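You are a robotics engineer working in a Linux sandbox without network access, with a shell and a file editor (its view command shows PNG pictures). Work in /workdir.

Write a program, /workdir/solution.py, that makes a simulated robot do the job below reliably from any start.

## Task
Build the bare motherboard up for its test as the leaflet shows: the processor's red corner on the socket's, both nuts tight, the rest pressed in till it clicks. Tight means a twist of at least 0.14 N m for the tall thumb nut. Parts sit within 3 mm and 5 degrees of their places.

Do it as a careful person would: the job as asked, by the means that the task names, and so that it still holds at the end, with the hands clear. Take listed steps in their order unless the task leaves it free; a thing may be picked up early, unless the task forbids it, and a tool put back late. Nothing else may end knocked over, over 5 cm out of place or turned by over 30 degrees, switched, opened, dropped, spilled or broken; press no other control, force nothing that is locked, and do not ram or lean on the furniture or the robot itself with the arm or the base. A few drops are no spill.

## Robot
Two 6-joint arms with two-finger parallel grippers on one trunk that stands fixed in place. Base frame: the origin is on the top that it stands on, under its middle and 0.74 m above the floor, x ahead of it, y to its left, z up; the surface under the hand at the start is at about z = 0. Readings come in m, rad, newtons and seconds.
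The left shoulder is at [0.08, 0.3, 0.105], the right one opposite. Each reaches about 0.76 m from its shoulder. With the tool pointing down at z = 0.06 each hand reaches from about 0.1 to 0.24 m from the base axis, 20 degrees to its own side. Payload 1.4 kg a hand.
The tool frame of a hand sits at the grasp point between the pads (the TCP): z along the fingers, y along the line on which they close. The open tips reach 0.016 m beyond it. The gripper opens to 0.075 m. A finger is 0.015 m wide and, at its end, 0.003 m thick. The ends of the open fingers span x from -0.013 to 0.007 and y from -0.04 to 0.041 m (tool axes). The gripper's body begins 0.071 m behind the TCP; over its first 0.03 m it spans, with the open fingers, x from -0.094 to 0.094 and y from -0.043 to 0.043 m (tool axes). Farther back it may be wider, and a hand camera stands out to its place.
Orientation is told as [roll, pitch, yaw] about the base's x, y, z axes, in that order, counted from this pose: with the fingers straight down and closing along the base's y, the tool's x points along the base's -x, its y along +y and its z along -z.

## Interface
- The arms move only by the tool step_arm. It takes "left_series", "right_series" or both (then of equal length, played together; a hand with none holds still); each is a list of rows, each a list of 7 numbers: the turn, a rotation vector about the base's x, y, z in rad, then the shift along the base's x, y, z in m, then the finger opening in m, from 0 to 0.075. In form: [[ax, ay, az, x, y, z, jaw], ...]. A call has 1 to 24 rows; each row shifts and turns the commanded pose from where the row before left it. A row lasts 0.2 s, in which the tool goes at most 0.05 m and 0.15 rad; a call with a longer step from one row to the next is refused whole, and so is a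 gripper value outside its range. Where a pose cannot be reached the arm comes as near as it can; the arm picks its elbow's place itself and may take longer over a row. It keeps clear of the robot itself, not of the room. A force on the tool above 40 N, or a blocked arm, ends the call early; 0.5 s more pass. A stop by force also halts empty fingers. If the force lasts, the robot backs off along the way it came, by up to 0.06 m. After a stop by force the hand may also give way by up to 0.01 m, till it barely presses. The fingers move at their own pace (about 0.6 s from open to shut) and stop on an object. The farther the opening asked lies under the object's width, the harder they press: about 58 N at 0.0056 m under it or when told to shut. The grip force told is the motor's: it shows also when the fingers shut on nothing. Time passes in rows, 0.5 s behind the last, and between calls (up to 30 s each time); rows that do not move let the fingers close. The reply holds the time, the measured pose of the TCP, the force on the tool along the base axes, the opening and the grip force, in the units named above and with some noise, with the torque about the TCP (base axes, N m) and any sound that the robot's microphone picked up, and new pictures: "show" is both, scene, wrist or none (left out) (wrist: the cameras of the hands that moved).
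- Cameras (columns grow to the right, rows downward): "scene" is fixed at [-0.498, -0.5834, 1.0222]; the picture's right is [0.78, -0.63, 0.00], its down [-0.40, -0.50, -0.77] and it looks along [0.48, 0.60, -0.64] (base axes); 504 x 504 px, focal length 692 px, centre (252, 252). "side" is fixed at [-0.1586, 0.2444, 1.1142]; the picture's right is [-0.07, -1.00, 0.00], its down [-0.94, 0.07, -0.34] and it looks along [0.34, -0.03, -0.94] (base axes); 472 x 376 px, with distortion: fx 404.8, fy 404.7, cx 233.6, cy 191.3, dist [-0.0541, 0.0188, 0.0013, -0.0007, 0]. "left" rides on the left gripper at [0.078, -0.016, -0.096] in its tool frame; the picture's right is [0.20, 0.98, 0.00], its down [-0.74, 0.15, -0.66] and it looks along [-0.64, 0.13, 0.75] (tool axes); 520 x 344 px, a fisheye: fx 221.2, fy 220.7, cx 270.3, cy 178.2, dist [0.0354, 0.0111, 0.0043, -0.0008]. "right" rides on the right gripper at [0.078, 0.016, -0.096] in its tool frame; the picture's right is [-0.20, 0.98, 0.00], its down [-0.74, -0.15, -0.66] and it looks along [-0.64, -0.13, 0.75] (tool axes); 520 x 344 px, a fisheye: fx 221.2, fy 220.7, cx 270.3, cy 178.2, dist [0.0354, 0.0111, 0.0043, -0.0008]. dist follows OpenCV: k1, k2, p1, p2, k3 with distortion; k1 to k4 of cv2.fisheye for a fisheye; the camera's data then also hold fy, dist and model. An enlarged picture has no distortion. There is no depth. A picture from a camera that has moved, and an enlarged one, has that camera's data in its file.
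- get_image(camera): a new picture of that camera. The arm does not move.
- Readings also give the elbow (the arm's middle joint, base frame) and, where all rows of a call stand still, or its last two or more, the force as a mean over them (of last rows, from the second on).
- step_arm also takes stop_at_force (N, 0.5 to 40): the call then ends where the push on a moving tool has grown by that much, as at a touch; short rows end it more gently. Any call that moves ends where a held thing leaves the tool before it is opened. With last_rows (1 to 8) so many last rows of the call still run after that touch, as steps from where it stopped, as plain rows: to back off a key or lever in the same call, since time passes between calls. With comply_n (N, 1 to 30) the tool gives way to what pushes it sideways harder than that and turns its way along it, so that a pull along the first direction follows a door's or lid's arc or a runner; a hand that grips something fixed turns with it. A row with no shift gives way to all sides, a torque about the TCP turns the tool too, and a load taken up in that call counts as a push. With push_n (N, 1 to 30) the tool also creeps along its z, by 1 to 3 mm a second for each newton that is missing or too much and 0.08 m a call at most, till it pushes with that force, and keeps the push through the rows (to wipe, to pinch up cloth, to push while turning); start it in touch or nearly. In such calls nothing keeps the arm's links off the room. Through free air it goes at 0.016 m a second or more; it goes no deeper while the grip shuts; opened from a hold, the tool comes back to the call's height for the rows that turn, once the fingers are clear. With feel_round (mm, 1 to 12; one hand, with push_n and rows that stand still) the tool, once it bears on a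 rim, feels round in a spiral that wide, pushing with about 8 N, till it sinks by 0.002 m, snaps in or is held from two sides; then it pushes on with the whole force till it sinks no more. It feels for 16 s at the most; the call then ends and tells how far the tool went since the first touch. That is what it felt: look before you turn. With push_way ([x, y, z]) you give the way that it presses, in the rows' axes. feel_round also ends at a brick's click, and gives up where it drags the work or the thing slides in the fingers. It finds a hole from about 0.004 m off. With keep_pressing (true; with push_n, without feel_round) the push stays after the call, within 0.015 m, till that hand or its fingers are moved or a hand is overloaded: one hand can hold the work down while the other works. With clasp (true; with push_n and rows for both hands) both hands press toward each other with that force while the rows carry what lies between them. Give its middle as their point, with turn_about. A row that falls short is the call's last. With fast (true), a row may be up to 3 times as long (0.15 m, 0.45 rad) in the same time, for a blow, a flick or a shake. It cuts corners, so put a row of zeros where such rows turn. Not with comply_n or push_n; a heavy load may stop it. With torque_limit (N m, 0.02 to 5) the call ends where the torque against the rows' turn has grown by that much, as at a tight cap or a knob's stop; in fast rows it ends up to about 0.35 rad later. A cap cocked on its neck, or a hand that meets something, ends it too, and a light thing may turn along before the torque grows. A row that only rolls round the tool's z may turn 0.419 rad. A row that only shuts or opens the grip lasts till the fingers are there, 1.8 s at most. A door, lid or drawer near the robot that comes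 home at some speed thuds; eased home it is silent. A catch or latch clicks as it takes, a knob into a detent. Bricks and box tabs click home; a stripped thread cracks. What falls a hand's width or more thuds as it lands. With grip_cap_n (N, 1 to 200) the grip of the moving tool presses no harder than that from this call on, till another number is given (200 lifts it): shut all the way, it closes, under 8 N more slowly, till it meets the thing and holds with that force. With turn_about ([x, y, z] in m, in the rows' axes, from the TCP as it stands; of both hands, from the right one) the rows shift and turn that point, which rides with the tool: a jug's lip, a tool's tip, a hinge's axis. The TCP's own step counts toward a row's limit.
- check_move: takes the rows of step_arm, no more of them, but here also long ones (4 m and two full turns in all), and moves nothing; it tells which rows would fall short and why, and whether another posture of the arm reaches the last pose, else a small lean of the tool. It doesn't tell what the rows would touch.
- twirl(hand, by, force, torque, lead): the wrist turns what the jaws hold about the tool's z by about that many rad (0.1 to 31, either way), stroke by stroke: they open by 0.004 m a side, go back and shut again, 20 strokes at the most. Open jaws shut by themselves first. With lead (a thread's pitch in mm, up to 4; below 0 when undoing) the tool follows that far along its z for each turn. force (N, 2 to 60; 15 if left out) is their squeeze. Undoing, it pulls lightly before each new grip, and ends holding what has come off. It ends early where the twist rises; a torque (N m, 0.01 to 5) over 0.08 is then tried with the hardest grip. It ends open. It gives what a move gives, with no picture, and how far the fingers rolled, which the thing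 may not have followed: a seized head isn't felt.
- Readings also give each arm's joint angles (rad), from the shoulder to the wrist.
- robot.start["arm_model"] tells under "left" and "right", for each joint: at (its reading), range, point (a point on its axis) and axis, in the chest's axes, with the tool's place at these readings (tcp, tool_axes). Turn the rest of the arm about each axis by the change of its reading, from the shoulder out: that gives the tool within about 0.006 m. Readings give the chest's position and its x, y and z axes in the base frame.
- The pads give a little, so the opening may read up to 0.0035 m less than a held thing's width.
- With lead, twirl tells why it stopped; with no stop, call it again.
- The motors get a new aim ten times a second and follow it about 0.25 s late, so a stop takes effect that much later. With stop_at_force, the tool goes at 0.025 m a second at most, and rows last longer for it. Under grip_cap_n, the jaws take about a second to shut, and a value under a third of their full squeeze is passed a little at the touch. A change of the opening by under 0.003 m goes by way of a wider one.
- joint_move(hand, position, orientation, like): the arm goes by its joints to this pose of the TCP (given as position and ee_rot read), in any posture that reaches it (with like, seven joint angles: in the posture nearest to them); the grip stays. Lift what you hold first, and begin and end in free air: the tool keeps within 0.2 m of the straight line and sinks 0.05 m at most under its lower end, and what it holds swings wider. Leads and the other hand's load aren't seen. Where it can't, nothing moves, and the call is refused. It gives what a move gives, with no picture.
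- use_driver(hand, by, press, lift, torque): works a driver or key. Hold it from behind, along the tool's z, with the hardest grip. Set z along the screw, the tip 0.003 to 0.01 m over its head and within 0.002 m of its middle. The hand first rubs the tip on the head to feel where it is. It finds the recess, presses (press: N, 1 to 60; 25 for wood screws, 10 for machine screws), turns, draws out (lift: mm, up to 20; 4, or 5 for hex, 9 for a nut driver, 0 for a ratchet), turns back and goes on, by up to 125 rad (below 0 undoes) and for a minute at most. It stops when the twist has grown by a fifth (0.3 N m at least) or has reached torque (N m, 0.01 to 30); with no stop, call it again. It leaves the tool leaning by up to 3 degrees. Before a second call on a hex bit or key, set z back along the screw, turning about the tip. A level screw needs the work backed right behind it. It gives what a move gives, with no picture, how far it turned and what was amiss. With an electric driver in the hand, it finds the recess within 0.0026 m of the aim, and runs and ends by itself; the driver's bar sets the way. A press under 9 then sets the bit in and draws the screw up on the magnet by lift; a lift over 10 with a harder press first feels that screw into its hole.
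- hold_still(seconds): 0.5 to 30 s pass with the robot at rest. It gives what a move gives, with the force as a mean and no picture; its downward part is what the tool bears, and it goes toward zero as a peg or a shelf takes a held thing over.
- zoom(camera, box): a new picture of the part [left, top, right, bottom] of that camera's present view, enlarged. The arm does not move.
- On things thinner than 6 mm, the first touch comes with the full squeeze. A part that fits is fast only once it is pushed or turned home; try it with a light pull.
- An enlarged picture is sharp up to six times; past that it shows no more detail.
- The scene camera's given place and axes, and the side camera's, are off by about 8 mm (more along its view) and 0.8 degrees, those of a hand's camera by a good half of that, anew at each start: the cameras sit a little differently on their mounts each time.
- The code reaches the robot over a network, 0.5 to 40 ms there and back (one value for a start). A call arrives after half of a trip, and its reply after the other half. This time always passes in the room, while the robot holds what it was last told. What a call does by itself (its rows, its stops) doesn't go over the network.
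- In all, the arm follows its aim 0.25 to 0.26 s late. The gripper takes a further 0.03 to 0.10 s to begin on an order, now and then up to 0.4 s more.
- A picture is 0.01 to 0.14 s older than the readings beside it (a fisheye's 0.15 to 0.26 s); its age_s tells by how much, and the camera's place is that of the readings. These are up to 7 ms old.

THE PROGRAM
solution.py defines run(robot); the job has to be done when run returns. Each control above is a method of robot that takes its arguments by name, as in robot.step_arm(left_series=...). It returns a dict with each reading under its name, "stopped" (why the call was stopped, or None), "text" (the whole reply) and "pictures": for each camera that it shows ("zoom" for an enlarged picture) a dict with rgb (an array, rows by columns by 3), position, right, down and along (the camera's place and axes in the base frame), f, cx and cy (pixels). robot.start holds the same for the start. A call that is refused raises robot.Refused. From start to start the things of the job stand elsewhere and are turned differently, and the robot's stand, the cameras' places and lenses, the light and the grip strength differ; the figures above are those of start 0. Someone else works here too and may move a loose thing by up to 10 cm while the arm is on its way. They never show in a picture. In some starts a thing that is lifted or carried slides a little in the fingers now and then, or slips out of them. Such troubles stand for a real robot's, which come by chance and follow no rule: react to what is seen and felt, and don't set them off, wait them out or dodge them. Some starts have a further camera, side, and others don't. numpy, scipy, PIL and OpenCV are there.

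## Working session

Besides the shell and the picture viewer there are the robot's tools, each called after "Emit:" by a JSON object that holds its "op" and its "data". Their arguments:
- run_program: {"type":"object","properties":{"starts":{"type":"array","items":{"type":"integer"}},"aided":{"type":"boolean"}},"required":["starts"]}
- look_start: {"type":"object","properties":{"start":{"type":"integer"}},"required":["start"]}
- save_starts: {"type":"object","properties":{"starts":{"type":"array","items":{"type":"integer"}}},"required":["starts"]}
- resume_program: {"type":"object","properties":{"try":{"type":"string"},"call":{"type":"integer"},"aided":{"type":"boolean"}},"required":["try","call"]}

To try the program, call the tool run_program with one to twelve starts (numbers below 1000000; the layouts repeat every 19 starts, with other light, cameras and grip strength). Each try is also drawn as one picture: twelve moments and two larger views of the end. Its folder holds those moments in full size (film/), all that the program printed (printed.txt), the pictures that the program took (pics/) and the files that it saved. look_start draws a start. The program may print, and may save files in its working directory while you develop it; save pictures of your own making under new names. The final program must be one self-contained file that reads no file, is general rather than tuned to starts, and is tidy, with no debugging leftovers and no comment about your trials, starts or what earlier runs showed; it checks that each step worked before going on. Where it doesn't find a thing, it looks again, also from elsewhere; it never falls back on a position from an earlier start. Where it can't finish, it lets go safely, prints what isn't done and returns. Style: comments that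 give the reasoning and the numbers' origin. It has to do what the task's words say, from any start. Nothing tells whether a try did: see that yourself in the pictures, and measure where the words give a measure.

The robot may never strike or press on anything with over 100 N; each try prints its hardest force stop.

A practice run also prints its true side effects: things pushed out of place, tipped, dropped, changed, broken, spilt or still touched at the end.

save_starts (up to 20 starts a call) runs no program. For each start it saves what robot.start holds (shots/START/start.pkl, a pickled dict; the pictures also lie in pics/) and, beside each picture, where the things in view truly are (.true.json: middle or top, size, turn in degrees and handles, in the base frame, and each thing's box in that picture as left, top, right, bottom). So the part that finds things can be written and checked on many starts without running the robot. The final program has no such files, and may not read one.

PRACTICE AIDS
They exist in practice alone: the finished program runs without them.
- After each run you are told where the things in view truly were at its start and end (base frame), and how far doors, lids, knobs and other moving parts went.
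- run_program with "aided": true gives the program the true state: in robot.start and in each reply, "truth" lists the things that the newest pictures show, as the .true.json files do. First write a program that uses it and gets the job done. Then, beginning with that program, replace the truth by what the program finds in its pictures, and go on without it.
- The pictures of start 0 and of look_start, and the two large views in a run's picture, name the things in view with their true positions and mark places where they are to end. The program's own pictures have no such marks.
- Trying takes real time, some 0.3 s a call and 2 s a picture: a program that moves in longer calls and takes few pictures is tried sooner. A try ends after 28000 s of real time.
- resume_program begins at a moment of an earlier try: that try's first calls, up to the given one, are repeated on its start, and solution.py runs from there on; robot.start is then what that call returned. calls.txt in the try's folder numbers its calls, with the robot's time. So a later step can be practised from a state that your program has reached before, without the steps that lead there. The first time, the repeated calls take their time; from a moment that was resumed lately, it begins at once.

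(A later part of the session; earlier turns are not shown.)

```bash
cd /workdir && wc -l src/*.py dev/*.py && cat src/a_geometry.py src/b_kinematics.py
```

```text
   118 src/a_geometry.py
    83 src/b_kinematics.py
   185 src/c_shapes.py
    73 src/d_station.py
    63 src/e_hand.py
   157 src/f_parts.py
    93 src/g_calibration.py
   129 src/h_edges.py
   287 src/j_arm.py
   116 src/k_bench.py
   158 src/l_plan.py
    99 src/m_handle.py
    23 dev/cal_board.py
    35 dev/cal_board2.py
    41 dev/cal_finger.py
    53 dev/cal_parts.py
    15 dev/cal_station.py
    22 dev/calchk.py
    96 dev/collect.py
    74 dev/collect2.py
    36 dev/collect3.py
     9 dev/data.py
     4 dev/ed.py
    91 dev/exp1.py
    97 dev/exp2.py
    33 dev/exp3.py
    25 dev/fake.py
    80 dev/fit0.py
    22 dev/hand1.py
    12 dev/intr.py
    12 dev/js.py
    41 dev/kinfit.py
    44 dev/kinfit2.py
    10 dev/matz.py
    12 dev/mont.py
    10 dev/mv.py
    65 dev/pcal.py
    20 dev/poses004.py
    24 dev/poses005.py
    63 dev/rec.py
    26 dev/rect1.py
    14 dev/rect2.py
    10 dev/rect3.py
     7 dev/rect4.py
    10 dev/rp.py
    60 dev/sfm.py
    24 dev/show_truth.py
    10 dev/t_kin.py
    11 dev/tposes.py
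     5 dev/v1.py
  2807 total
import itertools
import re

import cv2
import numpy as np
from scipy.spatial.transform import Rotation

MM = 1e-3
DEG = np.pi / 180
X, Y, Z = np.eye(3)


# ---------------------------------------------------------------------------------------------
# Geometry. A pose is a 4 x 4 matrix; most functions also take stacks of them.
# ---------------------------------------------------------------------------------------------

def norm(v):
    return np.linalg.norm(v, axis=-1)


def unit(v):
    v = np.asarray(v, float)
    return v / np.maximum(norm(v), 1e-12)[..., None]


def dot(a, b):
    return np.einsum('...i,...i->...', a, b)


def wrap(angle):
    return (angle + np.pi) % (2 * np.pi) - np.pi


def rot(vector):
    """Rotation matrices of rotation vectors."""
    vector = np.array(vector, float)
    return Rotation.from_rotvec(vector.reshape(-1, 3)).as_matrix().reshape(vector.shape + (3,))


def rotvec(matrix):
    """Rotation vectors of rotation matrices or poses."""
    matrix = np.array(matrix[..., :3, :3])
    return Rotation.from_matrix(matrix.reshape(-1, 3, 3)).as_rotvec().reshape(matrix.shape[:-1])


def pose(place=(0, 0, 0), turn=np.eye(3)):
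    place, turn = np.asarray(place, float), np.asarray(turn, float)
    out = np.zeros(np.broadcast_shapes(place.shape[:-1], turn.shape[:-2]) + (4, 4))
    out[..., :3, :3], out[..., :3, 3], out[..., 3, 3] = turn, place, 1
    return out


def turned(vector):
    return pose(turn=rot(vector))


def inv(frame):
    back = np.swapaxes(frame[..., :3, :3], -1, -2)
    return pose(-np.einsum('...ij,...j->...i', back, frame[..., :3, 3]), back)


def apply(frame, points):
    """Points (n x 3, or a single one) given in a frame, in the axes that the frame is given in."""
    points = np.asarray(points)
    if points.ndim == 1:
        return frame[..., :3, :3] @ points + frame[..., :3, 3]
    return points @ np.swapaxes(frame[..., :3, :3], -1, -2) + frame[..., None, :3, 3]


def shifted(frame, by):
    return pose(frame[..., :3, 3] + by, frame[..., :3, :3])


def nudged(frame, step):
    """The pose turned about its own origin by step[:3] and shifted by step[3:], in outer axes."""
    step = np.asarray(step, float)
    return pose(frame[..., :3, 3] + step[..., 3:], rot(step[..., :3]) @ frame[..., :3, :3])


def step_between(start, end):
    """The step that nudges one pose into another: also the form of a row of step_arm."""
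    turn = rotvec(end[..., :3, :3] @ np.swapaxes(start[..., :3, :3], -1, -2))
    return np.concatenate([turn, end[..., :3, 3] - start[..., :3, 3]], axis=-1)


def gap_between(a, b):
    """Distance and angle between poses."""
    step = step_between(a, b)
    return norm(step[..., 3:]), norm(step[..., :3])


def facing(z):
    """Axes whose z points this way."""
    z = unit(z)
    x = unit(np.cross(z, np.eye(3)[np.argmin(np.abs(z), -1)]))
    return np.stack([x, np.cross(z, x), z], -1)


def around(points, reach):
    """Points that lie this far from the given ones along each axis."""
    return (np.reshape(points, (-1, 1, 3)) + reach * np.r_[np.eye(3), -np.eye(3)]).reshape(-1, 3)


def whitener(covariance):
    return np.linalg.inv(np.linalg.cholesky(covariance))


def spread(turn, shift):
    """A covariance of a pose from the spreads of its turn and of its shift."""
    return np.diag(np.r_[turn * np.ones(3), shift * np.ones(3)] ** 2)


def carried(covariance, lever=np.zeros(3), turn=np.eye(3)):
    """A pose's covariance as it is for a point at this lever from its origin, in turned axes."""
    change = np.eye(6)
    change[3:, :3] = np.cross(lever, np.eye(3))
    change = np.kron(np.eye(2), turn) @ change
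    return change @ covariance @ change.T
from a_geometry import *


# ---------------------------------------------------------------------------------------------
# Kinematics
# ---------------------------------------------------------------------------------------------

class Linkage:
    """One arm: a yaw joint, three pitch joints in an upright plane, a side swing and a roll.

    All lengths, signs and ranges are taken from the robot's own arm model. Postures are six
    angles with the same signs for both arms; zero swing means fingers in the arm's plane."""

    JOINTS = [0, 1, 3, 4, 5, 6]  # the third of the seven reported joints does not move

    def __init__(self, model, chest):
        points = np.array(model['point'])[self.JOINTS] + chest
        axes = np.array(model['axis'])[self.JOINTS]
        tool = pose(np.array(model['tcp']) + chest, np.array(model['tool_axes']).T)
        wrist = points[4] + axes[4] * dot(points[5] - points[4], axes[4])
        self.foot = np.array([*points[0, :2], points[1, 2]])
        self.reach_out = norm(points[1] - self.foot)
        self.lengths = norm(np.diff([points[1], points[2], points[3], wrist], axis=0))
        self.wrist = apply(inv(tool), wrist) * [1, 0, 1]
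        here = self.solve(tool)[0]
        self.signs = np.sign(dot(self.chain(here)[2], axes))
        self.zero = np.array(model['at'])[self.JOINTS] - self.signs * here
        ends = (np.array(model['range'])[self.JOINTS].T - self.zero) * self.signs
        self.low, self.high = ends.min(0), ends.max(0)
        # A straight elbow and a swing of a right angle are singular, so they count as ends too.
        self.low[2], self.low[4], self.high[4] = 0.25, -1.4, 1.4

    def chain(self, q):
        """Tool pose, and a point on and the direction of each joint's axis."""
        q = np.asarray(q, float)
        out = np.stack([np.cos(q[..., 0]), np.sin(q[..., 0]), 0 * q[..., 0]], -1)
        side = np.cross(Z, out)
        points = [self.foot + 0 * out, self.foot + self.reach_out * out]
        pitches = np.cumsum(q[..., 1:4], axis=-1)
        for k, length in enumerate(self.lengths):
            link = np.sin(pitches[..., k, None]) * out + np.cos(pitches[..., k, None]) * Z
            points.append(points[-1] + length * link)
        swing_axis = np.cross(side, link)
        swing, roll = q[..., 4, None], q[..., 5, None]
        z = np.cos(swing) * link - np.sin(swing) * side
        x = np.cos(roll) * swing_axis + np.sin(roll) * np.cross(z, swing_axis)
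        turn = np.stack([x, np.cross(z, x), z], -1)
        tool = pose(points[-1] - turn @ self.wrist, turn)
        axes = [Z + 0 * out, side, side, side, swing_axis, z]
        return tool, np.stack(points + [points[-1]], -2), np.stack(axes, -2)

    def tool(self, q):
        return self.chain(q)[0]

    def solve(self, tool):
        """The elbow-up posture of a tool pose, with the wrist outward, and whether there is one."""
        wrist = apply(tool, self.wrist) - self.foot
        yaw = np.arctan2(wrist[..., 1], wrist[..., 0])
        out = unit(wrist * [1, 1, 0])
        side = np.cross(Z, out)
        x, z = tool[..., :3, 0], tool[..., :3, 2]
        upper, fore, last = self.lengths
        swing_axis = unit(np.cross(side, z))
        link = np.cross(swing_axis, side)
        span = wrist - last * link - self.reach_out * out
        cosine = (dot(span, span) - upper ** 2 - fore ** 2) / (2 * upper * fore)
        elbow = np.arccos(np.clip(cosine, -1, 1))
        shoulder = (np.arctan2(dot(span, out), span[..., 2])
                    - np.arctan2(fore * np.sin(elbow), upper + fore * np.cos(elbow)))
        pitch = wrap(np.arctan2(dot(link, out), link[..., 2]) - shoulder - elbow)
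        swing = np.arctan2(-dot(z, side), dot(z, link))
        roll = np.arctan2(dot(x, np.cross(z, swing_axis)), dot(x, swing_axis))
        return np.stack([yaw, shoulder, elbow, pitch, swing, roll], -1), np.abs(cosine) < 1

    def room(self, q):
        """How far the joint nearest to its end is from it."""
        return np.minimum(q - self.low, self.high - q).min(-1)


def read_pose(reading, side):
    """The tool pose in a reply; its angles count from fingers down, closing along y."""
    turn = Rotation.from_euler('xyz', reading[side + '_ee_rot']).as_matrix()
    return pose(reading[side + '_position'], turn @ np.diag([-1.0, 1, -1]))
```

```bash
cd /workdir && cat src/c_shapes.py src/d_station.py src/e_hand.py
```

```text
from b_kinematics import *
from scipy.spatial import ConvexHull


# ---------------------------------------------------------------------------------------------
# Shapes: everything is built of convex solids. Sizes are given in mm and kept in m.
# ---------------------------------------------------------------------------------------------

COLOURS = ['mat', 'table', 'black', 'white', 'metal', 'red', 'gold', 'purple', 'green', 'blue',
           'wood']


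class Solid:
    """The convex hull of some corners. A fillet rounds its edges; `share` of them are looked for."""

    def __init__(self, corners, colour, fillet=0.0, share=1.0):
        self.corners = np.array(corners, float) * MM
        self.colour, self.fillet, self.share = COLOURS.index(colour), fillet * MM, share
        self.hull = ConvexHull(self.corners)
        self.planes = np.unique(self.hull.equations.round(9), axis=0)

    def edges(self):
        """Each edge's two ends and the normals of its two faces."""
        normals = self.hull.equations[:, :3]
        for face, others in enumerate(self.hull.neighbors):
            for k, other in enumerate(others):
                if face < other and normals[face] @ normals[other] < 0.9999:
                    ends = np.delete(self.hull.simplices[face], k)
                    yield self.corners[ends], normals[[face, other]]


def box(x0, x1, y0, y1, z0, z1, colour, **more):
    return [Solid(list(itertools.product((x0, x1), (y0, y1), (z0, z1))), colour, **more)]


def block(x, y, length, width, z0, z1, colour, **more):
    return box(x - length / 2, x + length / 2, y - width / 2, y + width / 2, z0, z1, colour, **more)


def prism(outline, z0, z1, colour, **more):
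    return [Solid([(x, y, z) for x, y in outline for z in (z0, z1)], colour, **more)]


def rod(x, y, diameter, z0, z1, colour, **more):
    angles = np.arange(20) * np.pi / 10
    ring = diameter / 2 * 1.008 * np.c_[np.cos(angles), np.sin(angles)]  # as large as the circle
    return prism(ring + [x, y], z0, z1, colour, **more)


def rim(x, y, length, width, wall, z0, z1, colour):
    """Four walls round an open rectangle of this outer size."""
    walls = []
    for way in (-1, 1):
        walls += block(x + way * (length - wall) / 2, y, wall, width, z0, z1, colour)
        walls += block(x, y + way * (width - wall) / 2, length - 2 * wall, wall, z0, z1, colour)
    return walls


class Shape:
    """A rigid set of solids, with points along its edges at the given spacing (mm)."""

    def __init__(self, solids, spacing=1.0):
        self.solids = solids
        self.corners = np.concatenate([s.corners for s in solids])
        self.lows = np.array([s.corners.min(0) for s in solids], np.float32)
        self.highs = np.array([s.corners.max(0) for s in solids], np.float32)
        self.middle = (self.corners.min(0) + self.corners.max(0)) / 2
        self.half = self.corners.max(0) - self.middle
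        self.radius = norm(self.corners - self.middle).max()
        self.colours = np.array([s.colour for s in solids])
        self.planes = np.tile([0, 0, 0, -1.0], (len(solids), max(len(s.planes) for s in solids), 1))
        for k, solid in enumerate(solids):
            self.planes[k, :len(solid.planes)] = solid.planes
        self.sample_edges(spacing * MM)

    def colour_at(self, points):
        """The colour of the solid that each point lies in, or -1 in the open."""
        found = np.full(len(points), -1)
        for solid, low, high in zip(self.solids, self.lows, self.highs):
            near = np.flatnonzero(((points > low) & (points < high)).all(1))
            inside = (points[near] @ solid.planes[:, :3].T + solid.planes[:, 3] < 0).all(1)
            found[near[inside]] = solid.colour
        return found

    def sample_edges(self, spacing):
        rows = []
        for k, solid in enumerate(self.solids):
            for (a, b), normals in solid.edges():
                length = norm(b - a) - 2 * solid.fillet
                count = int(solid.share * length / spacing + 0.8)
                along = solid.fillet + (np.arange(count)[:, None] + 0.5) / max(count, 1) * length
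                rest = np.r_[unit(b - a), normals.ravel(), solid.fillet, k]
                rows.append(np.c_[a + along * unit(b - a), np.tile(rest, (len(along), 1))])
        rows = np.random.default_rng(0).permutation(np.concatenate(rows))
        # An edge shows unless it is buried, or is a seam between flush solids of one colour.
        points, first, second = rows[:, :3], rows[:, 6:9], rows[:, 9:12]
        around = np.array([self.colour_at(points + 0.02 * MM * unit(a * first + b * second))
                           for a, b in ((1, 1), (1, -1), (-1, 1))])
        smooth = dot(first, second) > 0.8
        filled = (around >= 0).sum(0)
        seam = (filled == 1) & (around.max(0) == self.colours[rows[:, 13].astype(int)])
        keep = np.where(smooth, around[0] < 0, (filled < 3) & ~seam)
        rows = rows[keep]
        self.edge_points, self.edge_ways = rows[:, :3], rows[:, 3:6]
        self.edge_normals = rows[:, 6:12].reshape(-1, 2, 3)
        self.edge_fillets, self.edge_solids = rows[:, 12], rows[:, 13].astype(int)
        self.edge_rounded = smooth[keep] | (self.edge_fillets > 0)

    def hides(self, points, eye, margin=-0.04 * MM):
        """Which points the solids, grown by the margin, hide from the eye (all in own axes)."""
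        hidden = np.zeros(len(points), bool)
        rays = eye - points
        start, pace = points.astype(np.float32), (1 / (rays + 1e-12)).astype(np.float32)
        enter, leave = np.float32(0), np.float32(1)
        for k in range(3):
            a = (self.lows[:, k] - np.float32(margin) - start[:, k, None]) * pace[:, k, None]
            b = (self.highs[:, k] + np.float32(margin) - start[:, k, None]) * pace[:, k, None]
            enter, leave = np.maximum(enter, np.minimum(a, b)), np.minimum(leave, np.maximum(a, b))
        ray, solid = np.nonzero(enter < leave)
        planes = self.planes[solid]
        height = dot(planes[..., :3], points[ray, None]) + planes[..., 3] - margin
        climb = dot(planes[..., :3], rays[ray, None]) + 1e-15
        enter = np.where(climb < 0, -height / climb, 0).max(1, initial=0)
        leave = np.where(climb > 0, -height / climb, 1).min(1, initial=1)
        hidden[ray[enter < leave]] = True
        return hidden

    def facing_edges(self, eye):
        """The edge points that face the eye: their numbers, places and which are on an outline."""
        sight = eye - self.edge_points
        faces = (dot(self.edge_normals, sight[:, None]) > 0).sum(1)
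        index = np.flatnonzero((faces == 1) | ((faces == 2) & ~self.edge_rounded))
        corner = self.edge_normals[index].sum(1)
        graze = unit(np.cross(self.edge_ways[index], sight[index]))
        graze *= np.sign(dot(graze, corner))[:, None]
        points = self.edge_points[index] + self.edge_fillets[index, None] * (graze - corner)
        return index, points, faces[index] == 1

    def gaps(self, centres, radii, most):
        """How far balls (in own axes) are from the solids, up to `most`; negative inside."""
        gaps = np.full(len(centres), most)
        near = np.flatnonzero((np.abs(centres - self.middle) - self.half).max(1) < radii + most)
        points = centres[near].astype(np.float32)
        squares = np.float32(0)
        for k in range(3):
            out = np.maximum(self.lows[:, k] - points[:, k, None], points[:, k, None] - self.highs[:, k])
            squares = squares + np.maximum(out, 0) ** 2
        ball, solid = np.nonzero(squares < (radii[near, None] + most) ** 2)
        # The distances from a solid's bounding box and from each of its faces are all too small,
        # so the largest of them is the best.
        boxed = np.sqrt(squares[ball, solid])
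        ball, planes = near[ball], self.planes[solid]
        faced = (dot(planes[..., :3], centres[ball, None]) + planes[..., 3]).max(1, initial=-1)
        np.minimum.at(gaps, ball, np.where(faced > 0, np.maximum(boxed, faced), faced) - radii[ball])
        return gaps


def clearance(centres, radii, bodies, most=10 * MM):
    """For each set of balls, its least distance from the bodies, each a (shape, pose)."""
    radii = np.broadcast_to(radii, centres.shape[:-1])
    flat, flat_radii = centres.reshape(-1, 3), radii.ravel()
    gaps = np.full(len(flat), most)
    squares = dot(flat, flat)
    for shape, frame in bodies:
        middle = apply(frame, shape.middle)
        near = np.flatnonzero(squares - flat @ (2 * middle) + middle @ middle
                              < (shape.radius + most + flat_radii) ** 2)
        if len(near):
            local = (flat[near] - frame[:3, 3]) @ frame[:3, :3]
            gaps[near] = np.minimum(gaps[near], shape.gaps(local, flat_radii[near], most))
    return gaps.reshape(radii.shape).min(-1)


def hidden(points, eye, bodies, margin=-0.04 * MM):
    """Which points the bodies, grown by the margin, hide from the eye."""
    result = np.zeros(len(points), bool)
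    rays = points - eye
    for shape, frame in bodies:
        middle = apply(frame, shape.middle) - eye
        nearest = rays * np.clip(rays @ middle / dot(rays, rays), 0, 1)[:, None]
        near = np.flatnonzero(~result & (norm(nearest - middle) < shape.radius + margin))
        if len(near):
            back = inv(frame)
            result[near] = shape.hides(apply(back, points[near]), apply(back, eye), margin)
    return result
from c_shapes import *


# ---------------------------------------------------------------------------------------------
# The test station, measured from close pictures. Its frame is the program's world frame: the
# origin is on the table under the board's middle, x points to the ports, z up.
# ---------------------------------------------------------------------------------------------

MAT_TOP, PCB_TOP = 12.0, 31.0


def board_solids():
    def on_pcb(x, y, length, width, height, colour, **more):
        return block(x, y, length, width, PCB_TOP, PCB_TOP + height, colour, **more)

    solids = block(0, 0, 202, 240, MAT_TOP, PCB_TOP - 6, 'black', fillet=2.5)
    solids += block(0, 0, 191.6, 229.6, PCB_TOP - 1, PCB_TOP, 'blue', fillet=0.4)
    solids += rim(6, -40, 44.3, 44.3, 3, PCB_TOP, PCB_TOP + 6.1, 'white')
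    solids += on_pcb(6, -40, 38.3, 38.3, 3.9, 'white')
    solids += block(6, -40, 34, 34, PCB_TOP + 3.9, PCB_TOP + 4, 'gold')
    solids += rim(55, -40, 18.5, 60.5, 2, PCB_TOP, PCB_TOP + 4.3, 'black')
    solids += rim(-68, 86, 36.5, 36.5, 2, PCB_TOP, PCB_TOP + 4.3, 'black')
    solids += on_pcb(-52, -40, 6, 138.5, 8, 'black') + on_pcb(-75, -40, 6, 138.5, 8, 'black')
    solids += on_pcb(12, 62, 90, 7.9, 11, 'white') + on_pcb(46, 100, 27, 7.8, 10.9, 'black')
    solids += on_pcb(-18, 101, 9.8, 12.8, 8, 'red') + on_pcb(-22, 36, 9.2, 16.8, 8, 'blue')
    solids += on_pcb(-78, 50, 6.8, 14.8, 7.8, 'black') + on_pcb(-34, 84, 14.2, 14.2, 1.3, 'black')
    solids += on_pcb(10, -107.5, 52, 9, 11, 'white')
    solids += rod(28, 36, 20, PCB_TOP, PCB_TOP + 4, 'metal')
    for y, width, height, colour in ((14, 16, 15, 'metal'), (-14, 30, 12, 'blue'),
                                     (-46, 16, 16, 'metal'), (-68, 18, 16, 'metal'),
                                     (-92, 12, 15, 'white')):
        solids += on_pcb(87, y, 17, width, height, colour)
    capacitors = ([(39, -8 - 9 * k) for k in range(8)] + [(20 + 12 * k, 80) for k in range(4)]
                  + [(50, 30), (60, 30), (52, -92), (62, -92)])
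    for x, y in capacitors:
        solids += rod(x, y, 6, PCB_TOP, PCB_TOP + 6, 'metal')
    for x, y in itertools.product((-88, 88), (-106, 106)):
        solids += rod(x, y, 6, PCB_TOP, PCB_TOP + 1.5, 'metal')
    for y in (4, -84):
        solids += rod(6, y, 4, PCB_TOP, PCB_TOP + 27, 'metal')
    return solids


def holder_solids():
    """The slots, posts, nest and pins on the mat, in which the parts may be laid out."""
    solids = []
    for x, y, length, width, top in (
            (55.5, 290.3, 90, 7.8, 20.3), (7, 290.3, 6, 8, 42.2), (111.5, 290.3, 6, 8, 42.2),
            (85.4, 232.3, 27, 7.8, 20.3), (60.6, 232.3, 6, 8, 42.2), (108.6, 232.3, 6, 8, 42.2),
            (-4.6, 172.3, 10, 13.2, 20.3), (55.5, 172.3, 7.7, 15.2, 20.3),
            (115.3, 172.3, 9.5, 17.1, 20.3), (97, -245, 6, 139, 21.4), (139, -245, 6, 139, 21.4),
            (-115, -178, 41.4, 41.4, 24)):
        solids += block(x, y, length, width, MAT_TOP, top, 'metal')
    solids += rim(-115, -178, 41.4, 41.4, 1.3, 24, 26.8, 'metal')
    for x, y in ((-27, -165), (33, -165), (-47, -224), (-47, -312), (30, -224), (30, -312)):
        solids += rod(x, y, 4, MAT_TOP, 25, 'metal')
    return solids


BOARD = Shape(board_solids())
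HOLDERS = Shape(holder_solids(), 2)
MAT = Shape(box(-155, 165, -340, 340, 0, MAT_TOP - 1, 'wood')
            + box(-155, 165, -340, 340, MAT_TOP - 1, MAT_TOP, 'mat'), 5)
TABLE = Shape(box(-450, 450, -700, 490, -50, 0, 'table'), 100)
# What bounds the work place: the leaflet behind the mat, a wall to its left, laundry to its right.
SURROUNDINGS = Shape(
    [Solid([(x, y, z) for x, z in ((184, 0), (378, 0), (281, 268)) for y in (-222, 204)], 'white'),
     Solid([(x, y, z) for z, half, near in ((0, 140, -365), (100, 110, -400), (145, 60, -440))
            for x in (-half, half) for y in (near, -1000 - near)], 'blue')]
    + box(-600, 600, 490, 590, 0, 900, 'wood'), 100)
# Till a place has been seen, a part may stand there up to the graphics card's height.
UNSEEN = Shape(box(-450, 450, -700, 490, 0, 80, 'table'), 100)
STATION = [(shape, np.eye(4)) for shape in (BOARD, HOLDERS, MAT, TABLE, SURROUNDINGS)]
from d_station import *
from functools import cached_property, lru_cache


# ---------------------------------------------------------------------------------------------
# The robot's own bulk, from the task's figures and from pictures of one hand taken by the other.
# A moving arm is a set of balls; what it must keep clear of are solids.
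# ---------------------------------------------------------------------------------------------

WIDEST = 75 * MM
TIP = 16 * MM
# Cuts through a shut finger: z, back x, front x, inner y, outer y (tool axes, mm).
FINGER = np.array([(16, -6.3, 6.5, -0.16, 2.84), (-12.2, -30, 7.6, 0.58, 7.14),
                   (-43.3, -51, 8.8, 2.6, 19.1)])
PALM = Shape(box(-94, 9, -50, 50, -85, -44, 'black'), 50)
WRIST = Shape(rod(-44, 0, 62, -200, -85, 'black') + box(-20, 80, -18, 18, -120, -100, 'black')
              + box(74, 102, -28, 28, -120, -90, 'black'), 50)
LINK = Shape(rod(0, 0, 90, -40, 290, 'white'), 50)
MOTOR = Shape(rod(0, 0, 80, -38, 100, 'black'), 50)
FOOT = Shape(rod(0, 0, 92, -90, 35, 'black') + block(0, 0, 74, 202, -105, -82, 'black'), 50)
MAST = Shape(rod(0, 0, 100, 0, 110, 'black') + rod(-10, 0, 70, 110, 700, 'black'), 50)


@lru_cache(None)
def finger_shape(opening_mm):
    solids = [Solid([(x, way * (opening_mm / 2 + y), z) for z, back, front, inner, outer in cuts
                     for x in (back, front) for y in (inner, outer)], 'black', fillet=0.7)
              for way in (1, -1) for cuts in (FINGER[:2], FINGER[1:])]
    return Shape(solids, 0.5)


def hand_bodies(tool, opening):
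    return [(finger_shape(round(2 * opening / MM) / 2), tool), (PALM, tool), (WRIST, tool)]


def hand_ball_table():
    """Rows of x, y, z, radius, and the share of the opening by which the ball moves along y."""
    balls, z = [], 14.6
    while z > -50:
        front, inner, outer = (np.interp(-z, -FINGER[:, 0], FINGER[:, k]) for k in (2, 3, 4))
        back = np.interp(-z, (-16, 3, 19, 31, 39, 44), (-6, -20, -33, -47, -66, -94))
        radius = (outer - inner) / 2
        for x in np.linspace(back + radius, front - radius, 5):
            balls += [(x, way * (inner + radius), z, radius, way / 2) for way in (1, -1)]
        z -= 1.7 * radius
    balls += [(x, y, -72, 16, 0) for x in (-79, -56, -32, -8) for y in (-28, 0, 28)]
    balls += [(x, 0, -110, 14, 0) for x in (5, 30, 55)] + [(88, y, -105, 17, 0) for y in (-14, 14)]
    balls += [(-44, 0, z, 32, 0) for z in (-105, -135, -165)]
    return np.array(balls) * [MM, MM, MM, MM, 1]


HAND_BALLS = hand_ball_table()
HAND_RADII = HAND_BALLS[:, 3]
OUTER_BALLS = [0, 1, -5, -4]  # the fingertips and the camera, which may meet their own arm
# Balls along the arm, as mixes of the six points of its skeleton.
LINK_BALLS = np.array([[max(1 - abs(at - k), 0) for k in range(6)]
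                       for at in (0.55, 0.8, 1, 2, 2.25, 2.5, 2.75, 3, 4, 4.5)])
LINK_RADIUS = 42 * MM


def hand_centres(tool, opening):
    spread_out = np.asarray(opening)[..., None, None] * HAND_BALLS[:, 4:] * Y
    return apply(tool, HAND_BALLS[:, :3] + spread_out)
```

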